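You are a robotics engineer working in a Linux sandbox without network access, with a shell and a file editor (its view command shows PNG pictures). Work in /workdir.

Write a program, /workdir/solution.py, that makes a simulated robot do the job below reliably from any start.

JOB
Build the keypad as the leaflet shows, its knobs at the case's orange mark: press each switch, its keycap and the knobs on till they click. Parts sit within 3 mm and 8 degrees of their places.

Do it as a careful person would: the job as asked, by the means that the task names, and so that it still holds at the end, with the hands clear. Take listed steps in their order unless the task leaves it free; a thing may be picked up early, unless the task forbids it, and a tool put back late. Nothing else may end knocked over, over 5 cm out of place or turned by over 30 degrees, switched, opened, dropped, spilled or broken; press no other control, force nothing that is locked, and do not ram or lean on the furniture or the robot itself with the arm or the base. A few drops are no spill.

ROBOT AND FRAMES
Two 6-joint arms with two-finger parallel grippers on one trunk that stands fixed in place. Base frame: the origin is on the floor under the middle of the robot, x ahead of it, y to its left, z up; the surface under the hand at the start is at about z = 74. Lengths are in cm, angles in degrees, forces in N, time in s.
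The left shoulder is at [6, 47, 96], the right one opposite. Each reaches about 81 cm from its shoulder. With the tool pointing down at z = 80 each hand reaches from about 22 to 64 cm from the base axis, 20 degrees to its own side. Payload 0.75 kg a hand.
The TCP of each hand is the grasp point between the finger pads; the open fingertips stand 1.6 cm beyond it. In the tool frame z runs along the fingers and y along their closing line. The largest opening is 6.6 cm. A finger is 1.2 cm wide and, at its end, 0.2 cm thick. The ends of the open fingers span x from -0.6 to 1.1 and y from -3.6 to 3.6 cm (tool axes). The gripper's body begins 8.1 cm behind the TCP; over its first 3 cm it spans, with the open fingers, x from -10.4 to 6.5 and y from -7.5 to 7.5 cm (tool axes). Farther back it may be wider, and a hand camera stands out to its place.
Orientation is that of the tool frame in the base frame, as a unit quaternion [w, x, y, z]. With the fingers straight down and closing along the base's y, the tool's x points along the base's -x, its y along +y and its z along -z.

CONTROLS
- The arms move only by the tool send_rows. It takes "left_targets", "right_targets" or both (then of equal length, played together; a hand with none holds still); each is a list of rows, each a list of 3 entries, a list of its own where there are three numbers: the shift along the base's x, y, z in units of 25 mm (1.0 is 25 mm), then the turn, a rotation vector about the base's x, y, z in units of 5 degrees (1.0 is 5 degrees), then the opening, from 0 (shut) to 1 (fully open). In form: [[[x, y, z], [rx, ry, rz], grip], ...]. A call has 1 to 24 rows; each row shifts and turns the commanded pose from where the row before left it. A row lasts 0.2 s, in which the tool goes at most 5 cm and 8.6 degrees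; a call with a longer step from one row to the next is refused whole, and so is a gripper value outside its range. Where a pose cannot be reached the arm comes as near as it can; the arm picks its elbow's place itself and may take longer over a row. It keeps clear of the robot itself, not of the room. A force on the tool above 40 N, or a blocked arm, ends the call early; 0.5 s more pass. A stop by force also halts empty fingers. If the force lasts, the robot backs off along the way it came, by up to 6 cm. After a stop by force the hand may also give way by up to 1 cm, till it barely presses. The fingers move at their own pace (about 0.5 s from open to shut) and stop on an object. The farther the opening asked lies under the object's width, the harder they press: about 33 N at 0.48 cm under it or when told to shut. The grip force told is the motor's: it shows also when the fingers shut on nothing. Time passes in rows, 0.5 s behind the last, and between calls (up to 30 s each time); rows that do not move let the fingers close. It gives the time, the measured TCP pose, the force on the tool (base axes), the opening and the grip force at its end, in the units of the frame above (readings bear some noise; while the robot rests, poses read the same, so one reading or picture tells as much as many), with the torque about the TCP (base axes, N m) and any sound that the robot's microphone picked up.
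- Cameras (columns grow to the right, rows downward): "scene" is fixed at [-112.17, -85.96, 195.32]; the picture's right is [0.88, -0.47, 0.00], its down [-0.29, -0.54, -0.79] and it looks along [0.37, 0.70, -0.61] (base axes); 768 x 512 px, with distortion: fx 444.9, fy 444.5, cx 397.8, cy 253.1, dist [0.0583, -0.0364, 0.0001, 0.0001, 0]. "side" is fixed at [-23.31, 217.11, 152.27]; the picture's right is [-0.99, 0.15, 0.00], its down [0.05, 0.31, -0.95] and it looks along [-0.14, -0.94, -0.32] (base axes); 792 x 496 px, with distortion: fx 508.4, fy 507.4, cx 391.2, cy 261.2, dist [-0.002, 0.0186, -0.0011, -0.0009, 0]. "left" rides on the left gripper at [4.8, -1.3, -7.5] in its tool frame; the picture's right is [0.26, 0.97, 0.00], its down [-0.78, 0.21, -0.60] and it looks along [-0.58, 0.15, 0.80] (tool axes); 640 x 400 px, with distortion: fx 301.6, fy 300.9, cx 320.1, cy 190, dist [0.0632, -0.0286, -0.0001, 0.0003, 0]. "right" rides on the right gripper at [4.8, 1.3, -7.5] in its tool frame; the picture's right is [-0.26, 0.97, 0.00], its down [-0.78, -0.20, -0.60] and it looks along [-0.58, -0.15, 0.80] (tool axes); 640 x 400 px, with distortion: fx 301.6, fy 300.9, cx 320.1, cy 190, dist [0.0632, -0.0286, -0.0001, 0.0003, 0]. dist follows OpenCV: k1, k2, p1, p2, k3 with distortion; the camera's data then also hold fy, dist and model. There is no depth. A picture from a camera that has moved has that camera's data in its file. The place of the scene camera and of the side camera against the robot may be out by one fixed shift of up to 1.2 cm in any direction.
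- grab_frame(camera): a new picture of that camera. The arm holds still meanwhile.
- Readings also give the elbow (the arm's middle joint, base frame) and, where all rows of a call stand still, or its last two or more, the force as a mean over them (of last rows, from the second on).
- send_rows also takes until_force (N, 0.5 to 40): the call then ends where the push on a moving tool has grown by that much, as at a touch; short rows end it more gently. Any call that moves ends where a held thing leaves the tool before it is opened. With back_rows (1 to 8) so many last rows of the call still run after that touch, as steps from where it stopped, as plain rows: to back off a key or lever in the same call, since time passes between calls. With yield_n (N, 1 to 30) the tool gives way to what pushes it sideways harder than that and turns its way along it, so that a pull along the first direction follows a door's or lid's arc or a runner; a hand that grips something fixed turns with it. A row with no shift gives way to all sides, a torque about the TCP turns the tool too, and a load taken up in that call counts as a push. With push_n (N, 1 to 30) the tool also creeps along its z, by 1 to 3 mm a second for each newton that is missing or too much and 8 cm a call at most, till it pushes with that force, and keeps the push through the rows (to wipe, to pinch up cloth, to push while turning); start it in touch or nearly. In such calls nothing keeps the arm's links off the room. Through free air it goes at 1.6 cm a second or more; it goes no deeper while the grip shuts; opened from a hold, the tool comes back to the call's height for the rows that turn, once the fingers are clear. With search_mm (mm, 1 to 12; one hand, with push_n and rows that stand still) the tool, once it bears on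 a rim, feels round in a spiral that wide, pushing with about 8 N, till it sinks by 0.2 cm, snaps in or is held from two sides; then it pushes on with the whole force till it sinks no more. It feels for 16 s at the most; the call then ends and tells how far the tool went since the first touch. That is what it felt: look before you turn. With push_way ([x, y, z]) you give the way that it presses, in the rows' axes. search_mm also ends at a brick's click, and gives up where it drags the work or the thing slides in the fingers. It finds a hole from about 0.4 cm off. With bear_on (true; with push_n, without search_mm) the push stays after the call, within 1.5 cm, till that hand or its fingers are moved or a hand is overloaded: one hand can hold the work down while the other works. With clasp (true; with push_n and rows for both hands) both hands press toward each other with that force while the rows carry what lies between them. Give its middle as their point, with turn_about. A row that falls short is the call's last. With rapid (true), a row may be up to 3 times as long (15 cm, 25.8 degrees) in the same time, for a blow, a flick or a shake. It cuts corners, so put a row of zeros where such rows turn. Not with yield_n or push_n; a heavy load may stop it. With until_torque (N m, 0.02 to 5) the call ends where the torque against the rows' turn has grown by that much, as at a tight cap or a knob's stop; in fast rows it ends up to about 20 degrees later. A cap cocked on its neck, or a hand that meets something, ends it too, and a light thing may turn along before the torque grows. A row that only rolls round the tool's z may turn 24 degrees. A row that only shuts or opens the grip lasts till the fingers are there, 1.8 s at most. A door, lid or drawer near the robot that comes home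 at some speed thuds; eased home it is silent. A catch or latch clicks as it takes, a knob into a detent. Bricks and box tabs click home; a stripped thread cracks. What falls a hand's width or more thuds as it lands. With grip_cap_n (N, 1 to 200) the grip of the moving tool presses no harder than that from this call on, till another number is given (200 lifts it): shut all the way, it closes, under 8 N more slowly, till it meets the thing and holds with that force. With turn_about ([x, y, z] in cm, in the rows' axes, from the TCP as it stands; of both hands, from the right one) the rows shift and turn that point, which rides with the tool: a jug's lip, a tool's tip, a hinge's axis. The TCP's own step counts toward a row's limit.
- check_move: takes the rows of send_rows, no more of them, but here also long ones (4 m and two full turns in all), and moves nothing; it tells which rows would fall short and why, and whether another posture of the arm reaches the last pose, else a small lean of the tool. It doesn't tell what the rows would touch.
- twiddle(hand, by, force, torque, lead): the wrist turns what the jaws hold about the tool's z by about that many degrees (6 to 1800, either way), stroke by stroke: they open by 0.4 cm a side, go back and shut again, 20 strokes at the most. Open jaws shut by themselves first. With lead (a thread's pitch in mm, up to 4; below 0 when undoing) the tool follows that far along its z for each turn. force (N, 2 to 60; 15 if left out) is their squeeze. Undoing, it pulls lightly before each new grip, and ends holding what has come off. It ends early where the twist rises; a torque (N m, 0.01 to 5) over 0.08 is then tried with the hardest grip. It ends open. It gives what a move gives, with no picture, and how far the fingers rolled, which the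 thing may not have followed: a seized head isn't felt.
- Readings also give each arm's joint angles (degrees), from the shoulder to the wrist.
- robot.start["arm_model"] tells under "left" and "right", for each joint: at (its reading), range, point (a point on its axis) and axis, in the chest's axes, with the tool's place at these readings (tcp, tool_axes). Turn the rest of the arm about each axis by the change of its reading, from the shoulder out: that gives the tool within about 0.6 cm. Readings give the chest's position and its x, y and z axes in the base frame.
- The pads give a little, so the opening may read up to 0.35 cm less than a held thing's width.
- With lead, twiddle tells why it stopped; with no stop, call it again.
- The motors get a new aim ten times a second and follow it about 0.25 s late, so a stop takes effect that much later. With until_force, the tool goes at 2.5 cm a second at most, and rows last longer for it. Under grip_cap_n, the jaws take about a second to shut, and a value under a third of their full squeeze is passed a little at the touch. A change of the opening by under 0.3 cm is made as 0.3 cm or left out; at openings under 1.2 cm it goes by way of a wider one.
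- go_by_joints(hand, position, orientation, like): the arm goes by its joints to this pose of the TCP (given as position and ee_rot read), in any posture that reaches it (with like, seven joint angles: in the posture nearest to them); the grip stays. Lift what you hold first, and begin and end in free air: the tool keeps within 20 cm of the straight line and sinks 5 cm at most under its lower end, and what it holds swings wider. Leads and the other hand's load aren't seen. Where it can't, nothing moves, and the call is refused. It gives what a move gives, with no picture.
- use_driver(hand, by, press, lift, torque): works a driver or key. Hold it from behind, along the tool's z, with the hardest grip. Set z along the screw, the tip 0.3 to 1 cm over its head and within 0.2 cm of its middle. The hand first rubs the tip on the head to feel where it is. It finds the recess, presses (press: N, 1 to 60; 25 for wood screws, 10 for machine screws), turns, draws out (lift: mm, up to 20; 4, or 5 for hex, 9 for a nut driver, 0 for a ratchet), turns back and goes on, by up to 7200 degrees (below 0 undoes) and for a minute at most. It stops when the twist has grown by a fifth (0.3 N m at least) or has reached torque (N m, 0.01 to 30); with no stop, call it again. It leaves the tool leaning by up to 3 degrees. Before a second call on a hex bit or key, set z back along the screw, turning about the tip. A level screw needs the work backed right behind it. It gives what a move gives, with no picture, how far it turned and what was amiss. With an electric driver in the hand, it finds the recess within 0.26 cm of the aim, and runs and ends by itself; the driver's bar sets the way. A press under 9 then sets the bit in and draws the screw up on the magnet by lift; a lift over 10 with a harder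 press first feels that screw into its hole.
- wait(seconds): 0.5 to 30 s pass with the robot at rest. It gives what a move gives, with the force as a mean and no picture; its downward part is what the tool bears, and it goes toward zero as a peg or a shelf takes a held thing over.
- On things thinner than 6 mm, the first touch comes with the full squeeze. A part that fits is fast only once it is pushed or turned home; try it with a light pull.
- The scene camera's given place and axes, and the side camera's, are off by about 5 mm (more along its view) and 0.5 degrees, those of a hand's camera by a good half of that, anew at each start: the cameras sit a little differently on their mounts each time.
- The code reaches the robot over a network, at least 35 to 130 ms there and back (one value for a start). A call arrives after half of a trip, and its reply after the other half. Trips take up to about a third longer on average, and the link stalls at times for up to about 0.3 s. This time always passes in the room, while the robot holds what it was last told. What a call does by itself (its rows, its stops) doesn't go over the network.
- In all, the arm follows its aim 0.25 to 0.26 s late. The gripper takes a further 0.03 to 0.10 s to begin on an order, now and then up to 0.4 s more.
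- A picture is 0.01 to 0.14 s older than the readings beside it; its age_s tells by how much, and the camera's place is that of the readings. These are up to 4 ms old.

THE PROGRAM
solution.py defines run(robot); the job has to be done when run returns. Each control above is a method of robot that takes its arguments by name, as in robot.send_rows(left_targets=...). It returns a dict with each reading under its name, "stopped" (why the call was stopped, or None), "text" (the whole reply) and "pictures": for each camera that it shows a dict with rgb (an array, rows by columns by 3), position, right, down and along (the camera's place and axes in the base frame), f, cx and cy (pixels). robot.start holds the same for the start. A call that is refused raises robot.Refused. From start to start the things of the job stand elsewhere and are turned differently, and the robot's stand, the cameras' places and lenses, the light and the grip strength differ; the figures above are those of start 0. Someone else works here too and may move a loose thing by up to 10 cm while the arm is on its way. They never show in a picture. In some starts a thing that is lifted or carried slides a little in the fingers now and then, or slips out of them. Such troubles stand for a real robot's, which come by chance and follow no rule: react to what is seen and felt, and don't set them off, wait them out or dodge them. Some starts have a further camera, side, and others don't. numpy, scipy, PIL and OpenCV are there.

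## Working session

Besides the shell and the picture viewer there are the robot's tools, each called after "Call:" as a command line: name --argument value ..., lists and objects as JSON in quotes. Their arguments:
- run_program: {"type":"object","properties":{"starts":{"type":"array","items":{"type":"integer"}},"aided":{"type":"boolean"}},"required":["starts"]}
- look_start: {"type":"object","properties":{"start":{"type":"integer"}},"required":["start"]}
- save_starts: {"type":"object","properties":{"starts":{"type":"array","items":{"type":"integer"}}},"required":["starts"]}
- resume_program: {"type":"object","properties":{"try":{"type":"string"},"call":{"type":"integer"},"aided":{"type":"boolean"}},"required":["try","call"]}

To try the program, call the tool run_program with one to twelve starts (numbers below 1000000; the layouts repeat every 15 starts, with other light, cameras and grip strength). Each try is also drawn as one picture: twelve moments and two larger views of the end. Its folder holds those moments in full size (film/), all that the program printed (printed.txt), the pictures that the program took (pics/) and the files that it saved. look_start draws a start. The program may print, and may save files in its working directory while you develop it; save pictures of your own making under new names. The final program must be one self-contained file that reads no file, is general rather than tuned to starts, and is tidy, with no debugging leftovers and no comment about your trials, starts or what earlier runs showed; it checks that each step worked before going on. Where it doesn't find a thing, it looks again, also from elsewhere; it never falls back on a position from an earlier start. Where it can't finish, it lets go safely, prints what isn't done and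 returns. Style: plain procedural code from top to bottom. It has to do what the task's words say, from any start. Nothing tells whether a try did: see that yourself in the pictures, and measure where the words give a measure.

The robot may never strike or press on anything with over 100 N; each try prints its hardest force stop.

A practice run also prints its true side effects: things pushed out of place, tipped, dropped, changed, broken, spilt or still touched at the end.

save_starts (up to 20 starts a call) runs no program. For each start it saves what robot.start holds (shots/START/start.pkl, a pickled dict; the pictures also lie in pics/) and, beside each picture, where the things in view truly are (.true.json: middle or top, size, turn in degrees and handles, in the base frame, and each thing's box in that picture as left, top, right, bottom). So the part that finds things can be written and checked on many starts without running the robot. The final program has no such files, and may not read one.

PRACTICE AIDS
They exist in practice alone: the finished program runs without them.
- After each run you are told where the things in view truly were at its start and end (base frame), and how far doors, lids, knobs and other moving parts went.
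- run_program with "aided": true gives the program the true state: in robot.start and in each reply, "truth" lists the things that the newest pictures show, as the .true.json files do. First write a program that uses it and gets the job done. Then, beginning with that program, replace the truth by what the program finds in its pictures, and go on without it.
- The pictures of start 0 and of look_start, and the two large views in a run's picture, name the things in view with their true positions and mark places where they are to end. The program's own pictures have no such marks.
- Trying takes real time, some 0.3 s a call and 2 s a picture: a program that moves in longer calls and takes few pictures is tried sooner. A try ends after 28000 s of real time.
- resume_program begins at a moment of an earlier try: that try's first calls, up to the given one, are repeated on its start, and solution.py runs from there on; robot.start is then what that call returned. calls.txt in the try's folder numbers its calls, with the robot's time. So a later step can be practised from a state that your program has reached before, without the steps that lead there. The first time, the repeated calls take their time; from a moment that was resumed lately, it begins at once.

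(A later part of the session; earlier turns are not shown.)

```bash
cd /workdir && cat p5.py
```

```text
# ---------------------------------------------------------------- planning grips
# A grip is the pose of the hand in the frame of the thing; the fingers close along the thing's y.

LEANS = range(-33, 46, 3)    # any farther, and the gripper's body comes too near the table
WIDTHS = {"case": 6.2, "board": 4.0, "plate": 4.0, "switch": 1.5, "cap": 1.75, "knob": 1.98}
GRIP_HEIGHTS = {"case": 0.3, "board": -0.12, "plate": -0.05, "switch": 0.7, "cap": 0.25, "knob": 0.5}
GRIP_PLACES = {"case": (0, 4, -4, 8, -8), "board": (0, 4, -4), "plate": (0, 4, -4)}
ASKEW = {"switch": (0, 8, -8), "cap": (0, 8, -8, 18, -18, 30, -30), "knob": range(0, 90, 15)}
SEAT_HEIGHTS = {"case": 0.0, "board": PAD_TOP, "plate": BOARD_TOP, "switch": BOARD_TOP,
                "cap": BOARD_TOP + 1.2, "knob": BOARD_TOP + 0.7}


def list_things():
    """The things of the job, in the leaflet's order."""
    entries = [(kind, kind, None, 0.0) for kind in ("case", "board", "plate")]
    entries += [(f"{colour} {kind}", kind, colour, x) for kind in ("switch", "cap") for colour, x in KEY_X.items()]
    entries += [(f"{which} knob", "knob", "yellow", x) for which, x in zip(("inner", "outer"), SHAFT_X)]
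    THINGS.clear()
    for name, kind, colour, x in entries:
        THINGS[name] = {"name": name, "kind": kind, "colour": colour, "seat": frame([x, 0, SEAT_HEIGHTS[kind]]),
                        "pose": None, "origin": None, "built": False, "done": False}


def seat_of(thing):
    return THINGS["case"]["pose"] @ thing["seat"]


def strain(hand, poses):
    """What it costs to come down to these poses: nothing if the hand is upright and far from the arm's limits,
    and endlessly much beyond them. A pose like one that has just failed costs more."""
    margin = np.min([leeway(hand, stop) for stop in (above(hover(poses)), raised(poses, 6), raised(poses, -1))], 0)
    lean = degrees(np.arctan2(-poses[..., 2, 0], -poses[..., 2, 2]))
    # With the camera underneath, a leaning hand sees its load from the side and judges it less well.
    costs = 6 * np.exp(-np.maximum(margin, 0) / 2.5) + np.maximum(lean / 17, -lean / 24) ** 2
    for x in (-10.9, 6) if THINGS["plate"]["built"] else ():
        body = (poses @ [x, 0, -9.7, 1])[..., :3]
        costs += 10 * np.maximum(KEYPAD_TOP + 0.5 - body[..., 2], 0) * (gap_from(THINGS["case"], body) < 4)
    for setback in HANDS[hand]["setbacks"]:
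        away = poses - setback
        costs += 2 * (norm(away[..., :2, 3], axis=-1) < 7) * (norm(away[..., :3, :3], axis=(-2, -1)) < 0.6)
    return np.where((margin > 0) & (lean > LEANS[0] - 1) & (lean < LEANS[-1] + 1), costs, np.inf)


def pick_options(hand, thing):
    """The grips that the hand can take, each with the best of the poses that the thing may be taken to have, and with
    its cost. A small part that lies level may be taken by any side, and askew: the fingers turn it square."""
    kind = thing["kind"]
    tilt = round(tilt_of(thing["pose"])) if kind in SMALL else 0
    rolls = (0, 8, -8) if kind == "switch" and not tilt else (0,)
    ways = list(itertools.product(GRIP_PLACES.get(kind, (0,)), rolls, (0, 180), LEANS))
    grips = np.array([frame([x, 0, 0], radians([roll, -tilt, 0])) @ pointing_down([0, 0, 0], yaw, lean)
                      for x, roll, yaw, lean in ways])
    grips[:, 2, 3] = MIDDLES[kind] if is_tipped(thing) else GRIP_HEIGHTS[kind] + 0.5 * abs(grips[:, 2, 0])
    turns = list(itertools.product(range(0, 360, 90), ASKEW[kind])) if kind in SMALL and tilt % 180 == 0 else [(0, 0)]
    poses = np.array([thing["pose"] @ level([0, 0, 0], quarter + askew) for quarter, askew in turns])
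    sides = np.array([[x, y * (WIDTHS[kind] / 2 + 0.8), 0.7] for x in (-0.7, 0.7) for y in (-1, 1)])
    room = np.array([room_at(apply(pose, sides), thing).min() for pose in poses])
    costs = 30 * np.maximum(0.8 - room, 0) + [0 if kind == "knob" else abs(askew) / 3 for _, askew in turns]
    costs = costs[:, None] + [3 * abs(x) + abs(roll) / 2 for x, roll, _, _ in ways]
    costs += strain(hand, poses[:, None] @ grips)
    possible = np.isfinite(costs).any(0)
    possible[0] = True    # there is always an option, if only at an endless cost
    return grips[possible], poses[costs.argmin(0)][possible], costs.min(0)[possible]


def carry_costs(hand, options, targets):
    """For each target pose and each grip: the cost of bringing the thing there."""
    grips, _, costs = options
    batches = np.array_split(targets, 1 + len(targets) // 100)
    return costs + np.concatenate([strain(hand, batch[:, None] @ grips) for batch in batches])


def plan_carry(thing, targets, extra=0.0):
    """The cheapest way to bring a thing to one of these poses: cost, hand, grip, the thing's pose and the target."""
    plans = []
    for hand in SIDE:
        grips, poses, _ = options = pick_options(hand, thing)
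        costs = carry_costs(hand, options, targets) + np.reshape(extra, (-1, 1))
        target, grip = np.unravel_index(costs.argmin(), costs.shape)
        plans.append((costs.min(), hand, grips[grip], poses[grip], targets[target]))
    return min(plans, key=lambda plan: plan[0])


def slide_poses(start, moves, share):
    """Where a thing is after a share of each of these moves: x and y in cm, and a turn in degrees."""
    poses = np.tile(start, (len(moves), 1, 1))
    poses[:, :3, :3] = Rotation.from_euler("z", share * moves[:, 2:], degrees=True).as_matrix() @ start[:3, :3]
    poses[:, :2, 3] += share * moves[:, :2]
    return poses


def best_slide(ways, costs):
    """Of these ways for the case, the cheapest that a hand can follow throughout: cost, hand, grip and its number."""
    best = (np.inf, None, None, 0)
    for hand in SIDE:
        for grip, _, effort in zip(*pick_options(hand, THINGS["case"])):
            rivals = np.flatnonzero(costs + effort < best[0])
            totals = costs[rivals] + effort + strain(hand, ways[rivals, -1] @ grip)
            rivals, totals = rivals[totals < best[0]], totals[totals < best[0]]
            totals[(leeway(hand, ways[rivals, 1:] @ grip) < 1).any(1)] = np.inf
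            if np.isfinite(totals).any():
                best = (totals.min(), hand, grip, rivals[totals.argmin()])
    return best


def plan_case():
    """Chooses where to slide the case so that the hands can build well. Gives what that gains, the hand, the grip,
    the move (x, y and turn), the points that the case sweeps, and the caps and knobs that lie in its way."""
    case = THINGS["case"]
    start = level(case["pose"][:3, 3], yaw_of(case["pose"]))
    moves = np.array([[0, 0, 0]] + [[x - start[0, 3], y - start[1, 3], turn] for x in np.arange(27, 49, 1.5)
                                    for y in range(-8, 16, 2) for turn in range(-96, 97, 12)])
    rim = np.array([[x, y, 0, 1] for x in range(-10, 11, 2) for y in (-3.1, 0, 3.1)])
    stages = np.stack([slide_poses(start, moves, share) for share in np.linspace(0, 1, 13)], 1)
    swept = np.einsum("nsij,kj->nski", stages, rim)[..., :3]
    to_edge = swept[..., 0].min(2) - BENCH[0, 0]
    costs = np.where(to_edge.min(1) > -1, 4 * np.maximum(1 - to_edge[:, -1], 0) ** 2, np.inf)
    parts, in_way = [thing for thing in loose_things() if thing is not case], []
    for part in parts:
        gaps = gap_from(part, swept).min(2) - 1.2 * (part["kind"] == "switch")
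        crowding = np.where(gaps.min(1) < min(1.2, gaps[0, 0] - 0.2), np.inf, 4 * np.maximum(3.5 - gaps[:, -1], 0) ** 2)
        in_way.append((crowding > 12) & (part["kind"] in ("cap", "knob")))
        costs += np.where(in_way[-1], 12, crowding)
    free = np.isfinite(costs)
    for part in parts:
        own = [carry_costs(hand, pick_options(hand, part), stages[free, -1] @ part["seat"]).min(1) for hand in SIDE]
        costs[free] += np.minimum(np.min(own, 0), 16 if part["kind"] in ("cap", "knob") else 60)
    cost, hand, grip, move = best_slide(stages, costs)
    return (min(costs[0], 999) - cost, hand, grip, moves[move], swept[move].reshape(-1, 3),
            [part for part, blocks in zip(parts, in_way) if blocks[move]])


def free_places(thing, swept=()):
    """Places on the table where a small part can be put, clear of the other things, their stands and these points."""
    taken = ROBOT["stands"] + list(swept)
    places = np.array([[x, y, TABLE] for x in range(27, 52, 3) for y in range(-30, 31, 3)])
    places = [place for place in places[room_at(places, thing) > 4]
              if all(norm((points - place)[:, :2], axis=1).min() > 5.5 for points in taken)]
    if not places:
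        raise Trouble(f"there is no free place for the {thing['name']}")
    return places


def lying(thing, place, yaw, tilt):
    """The pose of a small part that touches the table at this place."""
    pose = tilted(thing, place, yaw, tilt)
    return raised(pose, TABLE - foot_of(thing, pose))


def plan_aside(thing, seat, swept=()):
    """The cheapest way to bring a small part to a free place, and from there to its seat."""
    places = free_places(thing, swept)
    onward = [plan_carry(dict(thing, pose=lying(thing, place, 0, 0)), seat[None])[0] for place in places]
    targets = np.array([lying(thing, place, yaw, 0) for place in places for yaw in range(0, 360, 30)])
    return plan_carry(thing, targets, np.repeat(onward, 12) + 0.02 * norm((targets - thing["pose"])[:, :2, 3], axis=1))


def plan_righting(thing):
    """The best way to lay a tipped part down nearer to upright. From 30 degrees it drops onto its foot by itself;
    where one move can't turn it that far, it is laid so that the next one can."""
    targets, extra = [], []
    for place, yaw in itertools.product(free_places(thing), range(0, 360, 30)):
        middle = place + [0, 0, 0.8]
        takes = np.array([pointing_down(middle, yaw + 180, 42), pointing_down(middle, yaw, -30)])
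        onward = min(min(strain(hand, takes).min() for hand in SIDE), 35)
        for tilt in (10, 20, 30, 80, 95, 110, 140, 170):
            targets.append(lying(thing, place, yaw, tilt))
            unfinished = (tilt / 12) ** 2 if tilt < 45 else onward + (50 if tilt < 125 else 100)
            extra.append(unfinished + 0.02 * norm(place - thing["pose"][:3, 3]))
    return plan_carry(thing, np.array(targets), extra)


def plan_press(top):
    """The hand that presses best on this place, its pose in the place's frame, and the point of it that touches."""
    plans = []
    for hand, yaw, lean in itertools.product(SIDE, range(0, 360, 30), range(-24, 25, 6)):
        corner = np.array([0.4 * np.sign(lean), 0, 0])
        spot = pointing_down([0, 0, 0], yaw, lean) @ frame(-corner)
        way = inv(HANDS[hand]["aim"]) @ top @ spot
        cost = strain(hand, raised(top @ spot, -2)) + (lean / 8) ** 2
        plans.append((cost + 0.02 * norm(way[:3, 3]) + 0.5 * norm(turn_of(way)), hand, spot, corner))
    return min(plans, key=lambda plan: plan[0])[1:]
```

```bash
cd /workdir && cat p6.py; cat dev.py
```

```text
# ---------------------------------------------------------------- picking and placing

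# How far above its seat a part first meets what it goes into.
ENTRIES = {"board": 0.7, "plate": 0.55, "switch": 0.55, "cap": 0.4, "knob": 1.0}


def confirm(thing, *views):
    if not still_there(views, thing):
        raise Trouble(f"the {thing['name']} isn't where it was")


def fit_held(view, thing):
    """Measures how a thing sits in the fingers. It can turn only about the place where they pinch it."""
    state, hand_at = HANDS[view["hand"]], true_pose(view["hand"], view["joints"])
    if not holds(view["hand"], thing):
        raise Trouble(f"the {thing['name']} has left the fingers")
    pinch = frame(state["grip"][:3, 3])
    contours = contours_of(thing, inv(pinch), eye=state["grip"] @ state["camera"])
    expected = hand_at @ inv(state["grip"]) @ pinch
    if thing["kind"] == "plate":    # in the hand's shadow its rim is no lighter than the table
        contours = contours[1:]
    roll = {"switch": 6, "plate": 0.5}.get(thing["kind"], 1)
    if thing["kind"] in SMALL:
        spans, doubt = [0.4, 0.1, 0.1, 2 * roll, 0, 0], [0.15, 0.04, 0.06, roll, 1.5, 1]
    else:
        spans, doubt = [0.5, 0, 0.3, 0, 8, 0], [0.5, 0.05, 0.15, roll, 3, 0.5]
    pose, _ = search([view], contours, expected, spans)
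    pose, support = refine([view], contours, pose, expected, doubt)
    note("held", thing["name"], n=len(support), sup=support.mean(), d=np.r_[(inv(expected) @ pose)[:3, 3], degrees(turn_of(inv(expected) @ pose))], tilt=tilt_of(pose), show=(view, contours, pose))
    if len(support) > 15 and support.mean() > 0.6:
        state["grip"] = pinch @ inv(pose) @ hand_at
    state["load"] = [apply(inv(state["grip"]), solid) for solid in SOLIDS[thing["kind"]]]
    return without_load(view)


def without_load(view):
    state = HANDS[view["hand"]]
    blank_out(view, inv(state["camera"]), state["load"])
    return view


def holds(hand, thing):
    return abs(reading(hand, "gripper_width") - WIDTHS[thing["kind"]] + 0.1) < 0.35


def pick(hand, thing, grip, taken_as):
    state = HANDS[hand]
    turned = inv(thing["pose"]) @ taken_as
    state["opening"] = WIDEST
    confirm(thing, look_from(hand, hover(taken_as @ grip)))
    state["opening"] = min(np.ptp(apply(inv(turned), SOLIDS[thing["kind"]][0])[:, 1]) + 1.0, WIDEST)
    thing["origin"] = thing["pose"] @ turned
    if foot_of(thing, thing["pose"]) > TABLE + 0.4:
        ROBOT["stands"].append(spine_of(thing, thing["pose"]))
    descend(hand, thing["origin"] @ grip, np.zeros(3), 0.11 if thing["kind"] == "switch" else 0.16)
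    # Fingers that snap shut on a switch jolt its neighbours off the holder.
    set_fingers(hand, 0, grip_cap_n=4)
    set_fingers(hand, 0, grip_cap_n=200)
    note("grip", thing["name"], width=reading(hand, "gripper_width"), lean=degrees(np.arcsin(-grip[2, 0])))
    if not holds(hand, thing):
        let_go(hand)
        raise Trouble(f"the fingers missed the {thing['name']}")
    state.update(held=thing, grip=frame((inv(thing["origin"]) @ hand_pose(hand) - grip)[:3, 3] * [1, 0, 1]) @ grip)
    return fit_held(look(hand), thing)


def let_go(hand, room=1.4):
    HANDS[hand].update(held=None, load=[])
    set_fingers(hand, reading(hand, "gripper_width") + room)
    rise(hand)
    set_fingers(hand, WIDEST)


def slide_case(hand, grip, move):
    case = THINGS["case"]
    pick(hand, case, grip, case["pose"])
    poses = [slide_poses(case["pose"], move[None], share)[0] @ HANDS[hand]["grip"]
             for share in np.r_[0, eased(int(6 + max(1.5 * norm(move[:2]), abs(move[2]) / 3)))]]
    joints = joints_for(hand, np.array(poses)) + radians(SLIDING_LEAD)
    play(hand, joint_path(hand, joints[0], 3) + [forward(hand, angles) for angles in joints])
    push(hand, read_joints(hand), -3)
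    reached = hand_pose(hand) @ inv(HANDS[hand]["grip"])
    case["pose"] = level([*reached[:2, 3], TABLE], yaw_of(reached))
    let_go(hand)
    confirm(case, look(hand))


def lower(hand, target, entry, tolerance):
    """Lowers what the hand holds toward a target pose, lined up by this height above it, till it rests.
    Gives how far above the target that is."""
    grip = HANDS[hand]["grip"]
    point, goal = inv(grip)[:3, 3], target[:3, 3]
    ROBOT["sounds"].clear()
    descend(hand, raised(target @ grip, entry + 0.2), point, tolerance)
    for _ in range(6):
        miss = goal - apply(hand_pose(hand), point)
        if ROBOT["sounds"] or miss[2] > 0.15 or reading(hand, "ft_force")[2] > 8:
            break
        steer(hand, np.r_[np.clip(miss[:2], -0.15, 0.15), np.clip(miss[2], -0.7, -0.3)])
    note("sunk", _, at=apply(inv(target) @ hand_pose(hand), point), f=reading(hand, "ft_force"))
    return apply(hand_pose(hand), point)[2] - goal[2]


def snapped():
    return ROBOT["sounds"][-1:] in (["snap"], ["click"])


def goes_in(hand, thing, target):
    """Tries to set a part in. A cap or a knob would topple from its stem, so it is pressed on while it is held."""
    height = lower(hand, target, ENTRIES[thing["kind"]], 0.11)
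    if thing["kind"] not in ("cap", "knob"):
        return height < ENTRIES[thing["kind"]] - 0.12
    for _ in range(6 if height < 0.7 * ENTRIES[thing["kind"]] else 0):
        if not snapped() and reading(hand, "ft_force")[2] < 19:
            steer(hand, np.array([0, 0, -0.25]))
    note("onstem", snapped(), at=(inv(target) @ hand_pose(hand) @ inv(HANDS[hand]["grip"]))[:3, 3], f=reading(hand, "ft_force"))
    return snapped()


def put_down(hand, thing, target):
    fit_held(look_from(hand, hover(target @ HANDS[hand]["grip"])), thing)
    lower(hand, target, 0.4, 0.12 if thing["kind"] == "switch" and foot_of(thing, target) > TABLE + 0.4 else 0.5)
    thing["pose"] = None if thing["kind"] in SMALL else target
    let_go(hand)
    if thing["kind"] in SMALL:
        examine(apply(target, [0, 0, 0.7]), [thing])
    else:
        confirm(thing, look_from(hand, hover(target @ HANDS[hand]["grip"])))


def move_aside(thing, plan):
    cost, hand, grip, taken_as, target = plan
    note("aside", thing["name"], cost, hand, at=target[:3, 3], tilt=tilt_of(target), yaw=yaw_of(target))
    if np.isinf(cost):
        raise Trouble(f"the {thing['name']} is out of reach")
    pick(hand, thing, grip, taken_as)
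    rise(hand)
    put_down(hand, thing, target)


def check_flat(views, thing):
    """Makes sure that the board or the plate lies down in the case, with neither end riding on a wall."""
    case, shafts = THINGS["case"], [shaft + [0, 0, PAD_TOP] for shaft in SHAFTS]
    inside = [apply(thing["seat"], SOLIDS[thing["kind"]][0])] + shafts
    bare = union("dark", SOLIDS["case"], inside) + [("orange", MARK, WALLS + inside)]
    own = contours_of(thing, thing["seat"], WALLS + shafts)
    poses, shares = [], []
    for contours, spans in ((bare, [0.3, 0.2, 0.2, 0, 0, 0]), (own, [0.5, 0.2, 0.4, 0, 2.5, 0])):
        pose, _ = search(views, contours, case["pose"], spans, 4)
        for _ in range(2):
            pose, support = refine(views, contours, pose, case["pose"], [0.5, 0.5, 0.5, 1, 3, 1])
        poses.append(pose @ thing["seat"])
        shares.append(support.sum() / (len(support) + 5))
    seat, thing["pose"] = poses
    gaps = spine_of(thing, thing["pose"]) - spine_of(thing, seat)
    note("flat", thing["name"], shares=shares, gaps=gaps[[0, -1]].ravel(), show=(views[-1], contours, pose))
    if min(shares) < 0.55 or gaps[:, 2].max() > 0.22 or norm(gaps[:, :2], axis=1).max() > 0.3:
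        raise Trouble(f"the {thing['name']} doesn't lie flat in the case")


def sits(view, thing):
    """Whether a view shows a small part in its place on the keypad."""
    kind, seat = thing["kind"], seat_of(thing)
    around = [apply(inv(thing["seat"]), solid) for other in THINGS.values() for solid in built_solids(other)[:2]
              if other["kind"] in SMALL and other["seat"][0, 3] != thing["seat"][0, 3]]
    contours = contours_of(thing, around=around)
    turn = 0.1 if kind == "knob" else 8
    pose, _ = search([view], contours, seat, [0.3, 0.3, 0, 0, 0, turn])
    pose, support = refine([view], contours, pose, seat, [0.3, 0.3, 0.05, 0.3, 0.3, turn])
    corners = SOLIDS[kind][0]
    farthest = norm(apply(pose, corners) - apply(seat, corners), axis=1).max()
    note("home", thing["name"], n=len(support), sup=support.mean(), d=np.r_[(inv(seat) @ pose)[:3, 3], degrees(turn_of(inv(seat) @ pose))], far=farthest, show=(view, contours, pose))
    return len(support) > 15 and support.mean() > 0.72 and farthest < 0.3


def check_seat(view, thing):
    """Makes sure that a small part sits in its place; the case may have given way a little under it."""
    if sits(view, thing) or (fit_thing([view], THINGS["case"]) and sits(view, thing)):
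        return
    thing.update(built=False, pose=None)
    examine(apply(seat_of(thing), [0, 0, 0.7]), [thing])
    thing["built"] = (thing["pose"] is not None and tilt_of(thing["pose"]) < 5
                      and norm((thing["pose"] - seat_of(thing))[:3, 3]) < 0.4)
    if not thing["built"]:
        raise Trouble(f"the {thing['name']} doesn't sit in its place")


def look_past_load(hand, thing, view):
    """The board and the plate hide the case below them, so the hand moves aside to see that it is still there."""
    case = THINGS["case"]
    rim = apply(case["pose"], [[x, y, 1] for x in range(-10, 11, 2) for y in (-3, 3)])
    poses = [above(seat_of(thing) @ level([x, y, 0], yaw) @ HANDS[hand]["grip"])
             for x in range(-12, 13, 4) for y in range(-12, 13, 4) for yaw in (-30, 0, 30)]
    poses = [pose for pose in poses if leeway(hand, pose) > 0]
    poses.sort(key=lambda pose: -sight_of(dict(view, joints=joints_for(hand, pose)), rim))
    for pose in poses[:9:4]:
        rise(hand)
        travel(hand, pose)
        if fit_thing([without_load(look(hand))], dict(case), 0.6):
            return
    case["pose"] = None
    raise Trouble("the case isn't where it was")


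def within_reach(hand, target, heights):
    """A target for what the hand holds, tilted a little if the arm can't otherwise reach these heights over it."""
    tilts = np.array(list(itertools.product(range(-9, 10, 3), range(-9, 10, 3), [0])))
    targets = np.array([target @ frame(turn=radians(tilt)) for tilt in tilts])
    margin = np.min([leeway(hand, raised(targets @ HANDS[hand]["grip"], height)) for height in heights], 0)
    return targets[(norm(tilts, axis=1) - 5 * np.minimum(margin, 0)).argmin()]


def over_seat(hand, thing):
    return hover(within_reach(hand, seat_of(thing), (5, 10)) @ HANDS[hand]["grip"])


def lay_in(hand, thing, grip):
    """Lays the board or the plate into the case."""
    confirm(THINGS["case"], *end_views(hand, hover(seat_of(thing) @ grip)))
    look_past_load(hand, thing, pick(hand, thing, grip, thing["pose"]))
    for _ in range(2):
        rise(hand)
        fit_held(look_from(hand, over_seat(hand, thing)), thing)
        if goes_in(hand, thing, within_reach(hand, seat_of(thing), (0, 5))):
            break
    thing["pose"] = seat_of(thing)
    let_go(hand, 2.5)
    check_flat(end_views(hand, over_seat(hand, thing)), thing)
    thing.update(built=True, done=True)


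def fit_in(hand, thing):
    """Sets the small part that the hand holds on its place."""
    for nudge in (0, 0, 0.12, -0.12):
        rise(hand)
        confirm(THINGS["case"], fit_held(look_from(hand, over_seat(hand, thing)), thing))
        if goes_in(hand, thing, within_reach(hand, seat_of(thing) @ frame([nudge, 0, 0]), (0, 5))):
            break
    else:
        raise Trouble(f"the {thing['name']} doesn't go in")
    thing["built"] = True
    let_go(hand, 2.5)
    check_seat(look_from(hand, over_seat(hand, thing)), thing)
    thing["done"] = snapped()


def press(thing):
    """Presses a part home with the shut fingertips."""
    case = THINGS["case"]
    top = thing["seat"] @ frame([0, 0, 0.1 + max(solid[:, 2].max() for solid in SOLIDS[thing["kind"]])])
    hand, spot, corner = plan_press(case["pose"] @ top)
    HANDS[hand]["opening"] = WIDEST
    confirm(case, look_from(hand, hover(case["pose"] @ top @ spot)))
    HANDS[hand]["opening"] = 0
    descend(hand, raised(case["pose"] @ top @ spot, 0.3), corner, 0.17)
    steer(hand, np.array([0, 0, -0.65]))
    joints = read_joints(hand)
    for force in range(3, 25, 2):
        push(hand, joints, force, 3)
        if snapped() or norm(reading(hand, "ft_force")) > 31:
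            break
    note("pressed", thing["name"], ROBOT["sounds"][:], f=reading(hand, "ft_force"), at=apply(inv(case["pose"] @ top) @ hand_pose(hand), corner))
    push(hand, joints, 0)
    rise(hand)
    set_fingers(hand, WIDEST)
    check_seat(look_from(hand, hover(case["pose"] @ top @ spot)), thing)
    thing["done"] = snapped()


def place_case():
    """The case is too heavy to lift, so it is slid to where both hands reach it well."""
    case = THINGS["case"]
    gain, hand, grip, move, swept, in_way = plan_case()
    note("slide", gain, hand, move, [part["name"] for part in in_way])
    if gain < 8:
        case["done"] = True
    elif in_way:
        seat = slide_poses(case["pose"], move[None], 1)[0] @ in_way[0]["seat"]
        move_aside(in_way[0], plan_aside(in_way[0], seat, [swept]))
    else:
        slide_case(hand, grip, move)


def recover(hand):
    """Brings a hand back into free air. What it still holds goes back, or on a free place if it is small."""
    thing = HANDS[hand]["held"]
    if thing and not holds(hand, thing):
        thing["pose"] = None
    if not thing or thing["pose"] is None or thing["kind"] == "case":
        let_go(hand)
    rise(hand)
    take_command(hand)
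    if HANDS[hand]["held"]:
        places = free_places(thing) if thing["kind"] in SMALL else []
        targets = np.array([thing["origin"]]
                           + [lying(thing, place, yaw, 0) for place in places for yaw in range(0, 360, 30)])
        put_down(hand, thing, targets[strain(hand, targets @ HANDS[hand]["grip"]).argmin()])


def unload(hand):
    """Lowers a hand till what it holds rests on whatever lies below, and lets go."""
    HANDS[hand]["held"]["pose"] = None
    for _ in range(30):
        if reading(hand, "ft_force")[2] < 8 and hand_pose(hand)[2, 3] > TABLE + 0.8:
            steer(hand, np.array([0, 0, -0.7]))
    let_go(hand)


def advance(thing):
    """Takes the next step toward building a part in."""
    case = THINGS["case"]
    missing = [name for name, other in THINGS.items() if other["pose"] is None]
    if len(missing) == len(THINGS):
        return survey()
    if "case" in missing or thing["name"] in missing or (missing and not ROBOT["rounds"]):
        return look_round()
    if thing["built"]:
        return press(thing)
    if not case["done"]:
        return place_case()
    if is_tipped(thing):
        return move_aside(thing, plan_righting(thing))
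    seat = seat_of(thing)
    cost, hand, grip, taken_as, _ = plan_carry(thing, seat[None])
    note("plan", thing["name"], cost, hand)
    if cost > 4 and thing["kind"] in SMALL:
        detour = plan_aside(thing, seat)
        if detour[0] < cost + (2 if thing["origin"] is None and thing["kind"] != "switch" else -12):
            return move_aside(thing, detour)
    if np.isinf(cost):
        case["done"] = False
        raise Trouble(f"the {thing['name']} is out of reach")
    if thing["kind"] not in SMALL:
        return lay_in(hand, thing, grip)
    pick(hand, thing, grip, taken_as)
    fit_in(hand, thing)


def succeeds(step, subject):
    """Takes a step, and tells whether it went without trouble."""
    try:
        step(subject)
    except (Trouble, ROBOT["robot"].Refused) as trouble:
        note("TROUBLE", str(trouble))
        print(f"A step failed: {trouble}")
        return False
    return True


def build_in(thing):
    """Works on a part till it is built in, or till that has taken too many steps. The hands end empty."""
    note("begin", thing["name"])
    for state in HANDS.values():
        state["setbacks"].clear()
    for _ in range(18):
        if not succeeds(advance, thing):
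            hand = ROBOT["hand"]
            HANDS[hand]["setbacks"].append(hand_pose(hand))
            if not any(succeeds(recover, hand) for _ in range(3)) and HANDS[hand]["held"]:
                succeeds(unload, hand)
        if thing["done"]:
            return True
    return False


def run(robot):
    ROBOT.update(robot=robot, reply=robot.start, sounds=[], stands=[], hand="right", rounds=0)
    list_things()
    for hand in SIDE:
        wake(hand)
    for hand in SIDE:
        succeeds(take_command, hand)
    parts = [thing for thing in THINGS.values() if thing["kind"] != "case"]
    for part in parts:
        if not build_in(part):
            break
    for hand in SIDE:
        succeeds(park, hand)
    left = [part["name"] for part in parts if not part["done"]]
    print("Not built in: " + ", ".join(left) if left else "The keypad is built.")


import pickle, time, copy, sys
np.set_printoptions(precision=2,suppress=True,linewidth=200)
LOG=[]; NOTES=[]
def sound(): return ROBOT['reply'].get('heard') or ''
def note(*a,**k):
    if 'show' in k:
        v,c,p=k['show']; S=inv(eye_of(v))@p; k['show']=(v['lens'],project(v,apply(S,contour_points(v,S,c)[0])))
    NOTES.append(dict(a=a,k=k,n=len(LOG),t=ROBOT['reply'].get('time_s'),state=copy.deepcopy((HANDS,THINGS))))
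class Spy:
    def __init__(s,r): s.r=r; s.start=r.start; s.Refused=r.Refused
    def __getattr__(s,name):
        def f(**kw):
            r=getattr(s.r,name)(**kw); g=sys._getframe(1); tag=[]
            while g and len(tag)<7: tag.append(g.f_code.co_name); g=g.f_back
            LOG.append(dict(name=name,kw=kw,r=r if name=='grab_frame' else {k:v for k,v in r.items() if k!='pictures'},tag=tag,cmd={h:HANDS[h]['aim'].copy() for h in HANDS}))
            if r.get('heard') or r.get('stopped'): note('EVENT',tag[1],r.get('heard'),r.get('stopped'))
            return r
        return f
_run=run
def run(robot):
    try: _run(Spy(robot))
    except Trouble as t: note('TROUBLE',str(t))
    finally: print(dict(__import__('collections').Counter(x['a'][1][:40] for x in NOTES if x['a'][0]=='TROUBLE')),__import__('resource').getrusage(0).ru_maxrss//1024); pickle.dump(dict(log=LOG,start=robot.start,notes=NOTES),open('log.pkl','wb'))
```

```bash
cd /workdir && ls runs | tail -30; for d in runs/050_start150 ; do ls $d; cat $d/printed.txt; tail -50 $d/calls.txt | cut -c1-150; done; cat t61.py rawv.py
```

```text
048_start118
048_start119
048_start120
048_start121
048_start122
048_start123
048_start124
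048_start126
049_start117
049_start124
049_start127
049_start128
049_start129
049_start130
049_start131
049_start132
049_start133
049_start134
050_start150
050_start151
050_start152
050_start153
050_start154
050_start155
050_start156
050_start157
050_start158
050_start159
050_start160
050_start162
calls.txt
film
film.png
pics
printed.txt
solution.py
A step failed: the blue switch doesn't sit in its place
A step failed: the case isn't where it was
Traceback (most recent call last):
  File "solution.py", line 1605, in run
    if not build_in(part):
           ~~~~~~~~^^^^^^
  File "solution.py", line 1589, in build_in
    if not any(succeeds(recover, hand) for _ in range(3)) and HANDS[hand]["held"]:
           ~~~^^^^^^^^^^^^^^^^^^^^^^^^^^^^^^^^^^^^^^^^^^^
  File "solution.py", line 1589, in <genexpr>
    if not any(succeeds(recover, hand) for _ in range(3)) and HANDS[hand]["held"]:
               ~~~~~~~~^^^^^^^^^^^^^^^
  File "solution.py", line 1574, in succeeds
    step(subject)
    ~~~~^^^^^^^^^
  File "solution.py", line 1530, in recover
    put_down(hand, thing, targets[strain(hand, targets @ HANDS[hand]["grip"]).argmin()])
                                  ~~~~~~^^^^^^^^^^^^^^^^^^^^^^^^^^^^^^^^^^^^^
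  File "solution.py", line 1095, in strain
    costs += 10 * np.maximum(KEYPAD_TOP + 0.5 - body[..., 2], 0) * (gap_from(THINGS["case"], body) < 4)
                                                                    ~~~~~~~~^^^^^^^^^^^^^^^^^^^^^^
  File "solution.py", line 795, in gap_from
    flat = inv(level(thing["pose"][:3, 3], yaw_of(thing["pose"])))
                     ~~~~~~~~~~~~~^^^^^^^
TypeError: 'NoneType' object is not subscriptable
430 720.2 s send_rows
431 721.4 s send_rows
432 722.5 s send_rows
433 723.7 s send_rows
434 724.9 s send_rows
435 726.0 s send_rows
436 727.2 s send_rows
437 730.5 s send_rows
438 731.7 s send_rows
439 733.9 s send_rows
440 734.9 s wait
441 735.0 s grab_frame
442 737.5 s send_rows
443 740.5 s send_rows
444 742.3 s send_rows
445 743.3 s wait
446 743.4 s grab_frame
447 747.6 s send_rows
448 749.4 s send_rows
449 750.4 s wait
450 750.5 s grab_frame
451 755.1 s send_rows
452 756.8 s send_rows
453 757.9 s wait
454 758.0 s grab_frame
455 760.3 s send_rows
456 761.3 s send_rows
457 762.0 s go_by_joints
458 769.6 s send_rows
459 774.2 s send_rows
460 776.4 s send_rows
461 777.5 s wait
462 777.5 s grab_frame
463 778.9 s send_rows
464 780.1 s send_rows
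465 781.2 s send_rows
466 782.4 s send_rows
467 783.5 s send_rows
468 785.3 s send_rows
469 786.3 s send_rows
470 787.3 s wait
471 787.4 s grab_frame
472 790.8 s send_rows
473 792.8 s send_rows
474 796.1 s send_rows
475 798.3 s send_rows
476 799.4 s wait
477 799.4 s grab_frame
478 801.9 s send_rows
479 802.7 s go_by_joints
from rawv import *
import rawv
V=load_run('050_start150')
case=THINGS['case']; case['pose']=level(case['pose'][:3,3]+[34.1-50.3,-1.2-6.7,0],-48)
for n in('board','plate','red switch','yellow switch','green switch'): THINGS[n]['built']=True
off.note=nn
fit_thing([V(488)],case); c0=case['pose'].copy()
fit_thing([V(510)],dict(case)); v=V(525,1.44); fit_thing([v],dict(case))
tile(rawv.ims[1:],2)
# views of a final-build run, rebuilt from its picture files
import off,json,os
from off import *
def load_run(run):
    begin(pickle.load(open('shots/0/start.pkl','rb'))); list_things(); ROBOT['sounds']=[]; ROBOT['rounds']=0
    F={int(os.path.basename(f)[:3]) if os.path.basename(f)[3]=='_' else int(os.path.basename(f)[:4]):f for f in glob.glob(f'runs/{run}/pics/*t.png')}
    def V(i,width=6.59):
        f=F[i]; h='left' if 'left' in f else 'right'; p=json.load(open(f[:-3]+'json')); p['rgb']=cv2.imread(f)[...,::-1].copy()
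        if 'f' not in p: print(p.keys())
        eye=frame(p['position']); eye[:3,:3]=Rotation.from_matrix(np.transpose([p[k] for k in ('right','down','along')])).as_matrix()
        j=inverse(h,eye@inv(HANDS[h]['told'])); off.read_joints=lambda hand:j; ROBOT['reply']={h+'_gripper_width':width}
        return view_from(h,p)
    ids=sorted(F)[1:29]; views=[]
    for h in SIDE: fit_camera(h,[V(i) for i in ids if h in F[i]][:7])
    views=[V(i) for i in ids]; calibrate([s for v in views for s in spots_in(v)]); find_small_things(views); find_large_things(views)
    return V
ims=[]
def nn(*a,**k):
    s=k.pop('show',None); print(a,{x:np.round(y,2) for x,y in k.items()})
    if s: ims.append(over(s[0],[(s[1],s[2])],None,size=800,text=str(a[:2])))
```

```bash
cd /workdir && ls runs/050_start150/pics | grep png | tail -14 | tr '\n' ' '; cat raw.py | head -30
```

```text
407_right.png 421_right.png 426_right.png 445_right.png 451_right.png 461_right.png 468_right.png 488_right.png 493_right.png 497_right.png 501_right.png 510_left.png 519_left.png 525_left.png # python pp.py RUN cols width id id ... : raw pictures of a run
import sys,glob,cv2,numpy as np
from dv import zoom,tile
ims=[]
for i in sys.argv[4:]:
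    f=glob.glob(f'runs/{sys.argv[1]}/pics/{int(i):03d}_*.png')[0]
    im=zoom(cv2.imread(f)[...,::-1].copy(),(0,0,640,400),int(sys.argv[3])/int(sys.argv[2])/640,gamma=.75,ticks=False); cv2.putText(im,i,(4,16),0,.5,(0,255,255)); ims.append(im)
tile(ims,int(sys.argv[2]))
```

```bash
cd /workdir && python raw.py 050_start150 3 1800 461 468 488 493 497 501 510 519 525
```

```text
(no output)
```

View /workdir/v/a.png

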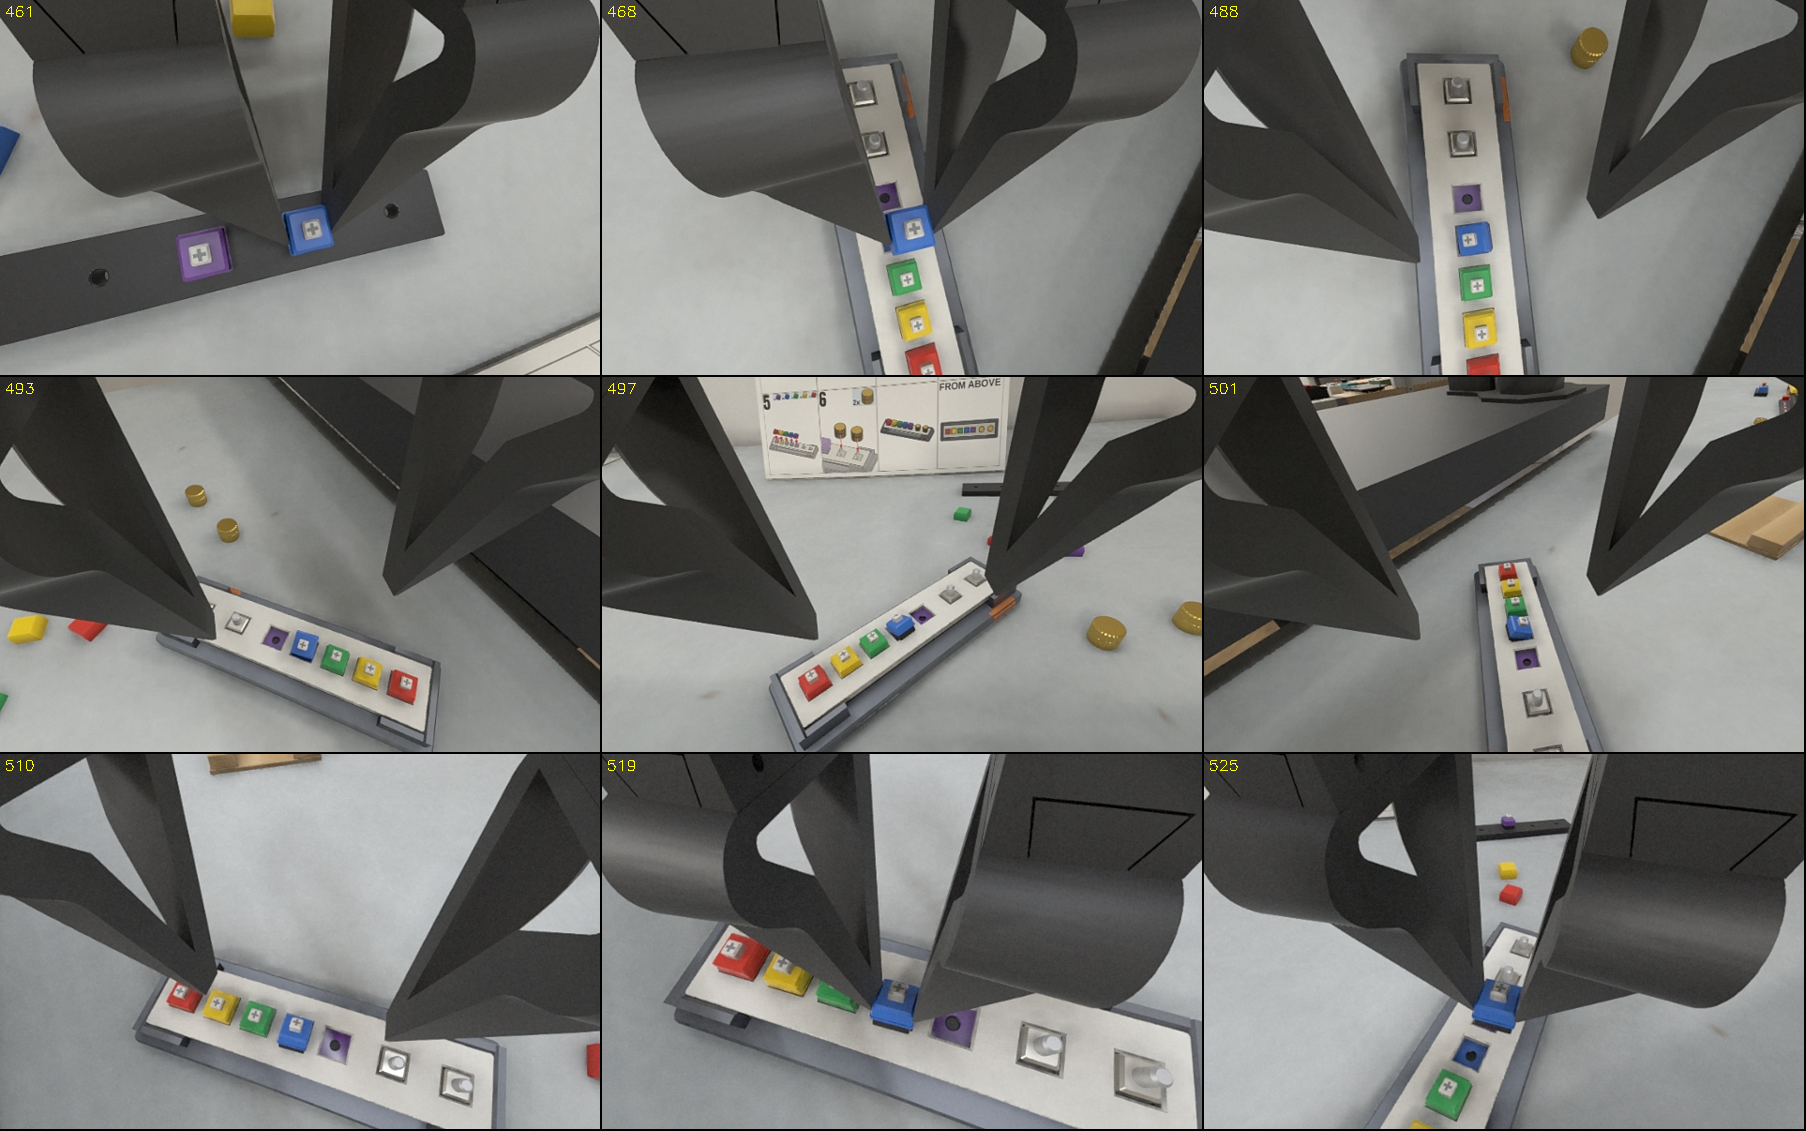

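```bash
cd /workdir && python t61.py 2>&1 | tail -4 | cut -c1-250; ls runs/*/log.pkl | cut -d/ -f2 | cut -d_ -f1 | uniq -c | tr '\n' ';'; cat t60.py; cat drop.py; df -h . | tail -1; nproc
```

```text
('fit', 'case', np.True_) {'n': np.int64(564), 'sup': np.float64(0.85), 'moved': array([-0.09,  0.13,  0.02]), 'yaw': np.float64(-0.08), 'tilt': np.float64(0.26)}
('fit', 'case', np.True_) {'n': np.int64(592), 'sup': np.float64(0.8), 'moved': array([ 0.06, -0.01, -0.14]), 'yaw': np.float64(-0.06), 'tilt': np.float64(0.18)}
('fit', 'case', np.True_) {'n': np.int64(339), 'sup': np.float64(0.87), 'moved': array([-0.01, -0.03, -0.06]), 'yaw': np.float64(0.19), 'tilt': np.float64(0.1)}
      1 003;      1 005;      1 006;      1 007;      1 008;      2 009;      2 010;      1 011;      1 012;      1 013;      1 014;      4 015;      1 016;      1 017;      1 018;      1 019;      1 020;      3 021;      2 022;      2 023;      1 024;      1 025;      1 026;      1 027;      2 028;      2 029;      6 030;      2 032;      8 033;      4 034;      1 035;      1 036;      1 037;      1 038;      1 039;      3 040;      1 041;      6 042;     10 043;     12 045;      8 047;     12 048;     10 049;from off import *
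import copy
R=[];Hs=[]
for run in [f[5:] for p in ('045','048','049') for f in sorted(glob.glob(f'runs/{p}*/'))]:
    d,P=lg.load(run); N=d['notes']; L=d['log']
    for i,x in enumerate(N):
        if x['a'][0]=='held' and 'switch' in x['a'][1] and N[i+1]['a'][:2]==('fit','case'):
            j=next(j for j in range(i,len(N)) if N[j]['a'][0] in('sunk','TROUBLE'))
            if N[j]['a'][0]!='sunk': continue
            H,T=copy.deepcopy(N[i+2]['state']); HANDS.update(H); THINGS.update(T)
            v=mkview(next(p for p in P if p['pic'] is x['k']['show'][0])); h=v['hand']; g=HANDS[h]['grip']; TT=truths([v])
            S=inv(THINGS['case']['pose'])@true_pose(h,v['joints'])@inv(g); est=apply(S,[0,0,.7]); n=x['a'][1].replace('switch','key switch')
            if n not in TT or 'switch plate' not in TT: continue
            c=TT['switch plate']; tr=apply(inv(level([*c['centre'][:2],74],c['yaw'])),TT[n]['centre'])
            lean=degrees(np.arctan2(-g[2,0],-g[2,2])); dy=(TT[n]['yaw']-c['yaw']-yaw_of(S)+45)%90-45
            at=N[j]['k']['at']; R.append((lean,degrees(np.arcsin(g[2,1])),*(tr-est),dy,*at))
            if at[2]>.43: print(run[:-1],i,x['a'][1][:4],h[0],np.array(R[-1]))
    if run<'049': continue
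    for k,e in enumerate(L):
        if e['name']=='send_rows' and e['tag'][1:4]==['travel','look_from','fit_in']:
            h='left' if 'left_targets' in e['kw'] else 'right'; z=L[k-1]['cmd'][h][2,3]+np.cumsum([r[0][2]*2.5 for r in e['kw'][h+'_targets']]); Hs.append((z[0],z.max(),z[-1]))
R=np.array(R); np.save('/tmp/sw.npy',R); print(np.percentile(Hs,[10,50,90],axis=0))
for a,b in((-40,-20),(-20,-10),(-10,10),(10,20),(20,50)):
    m=(R[:,0]>=a)&(R[:,0]<b); print(a,b,m.sum(),'fail',(R[m,8]>.43).mean().round(2),'rms',np.sqrt((R[m,1:8]**2).mean(0)),'z',R[m,4].mean().round(2))
print(pickle.load(open('shots/0/start.pkl','rb'))['arm_model']['right'])

_travel=travel; DROPPED=set(); RNG=np.random.default_rng()
def travel(hand,pose):
    t=HANDS[hand]['held']
    if t and t['kind'] in KINDS and t['name'] not in DROPPED:
        DROPPED.add(t['name'])
        if RNG.random()<PROB:
            a,b=inverse(hand,HANDS[hand]['aim']),joints_for(hand,pose); f=RNG.uniform(0,.85)
            _travel(hand,true_pose(hand,a+f*(b-a))); HANDS[hand]['opening']=WIDTHS[t['kind']]+.4
            _travel(hand,pose); set_fingers(hand,0); note('EVENT','drop',t['name'],None); raise Trouble('dropped '+t['name'])
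    _travel(hand,pose)
/dev/vda        252G   17G   65G  21% /
2
```

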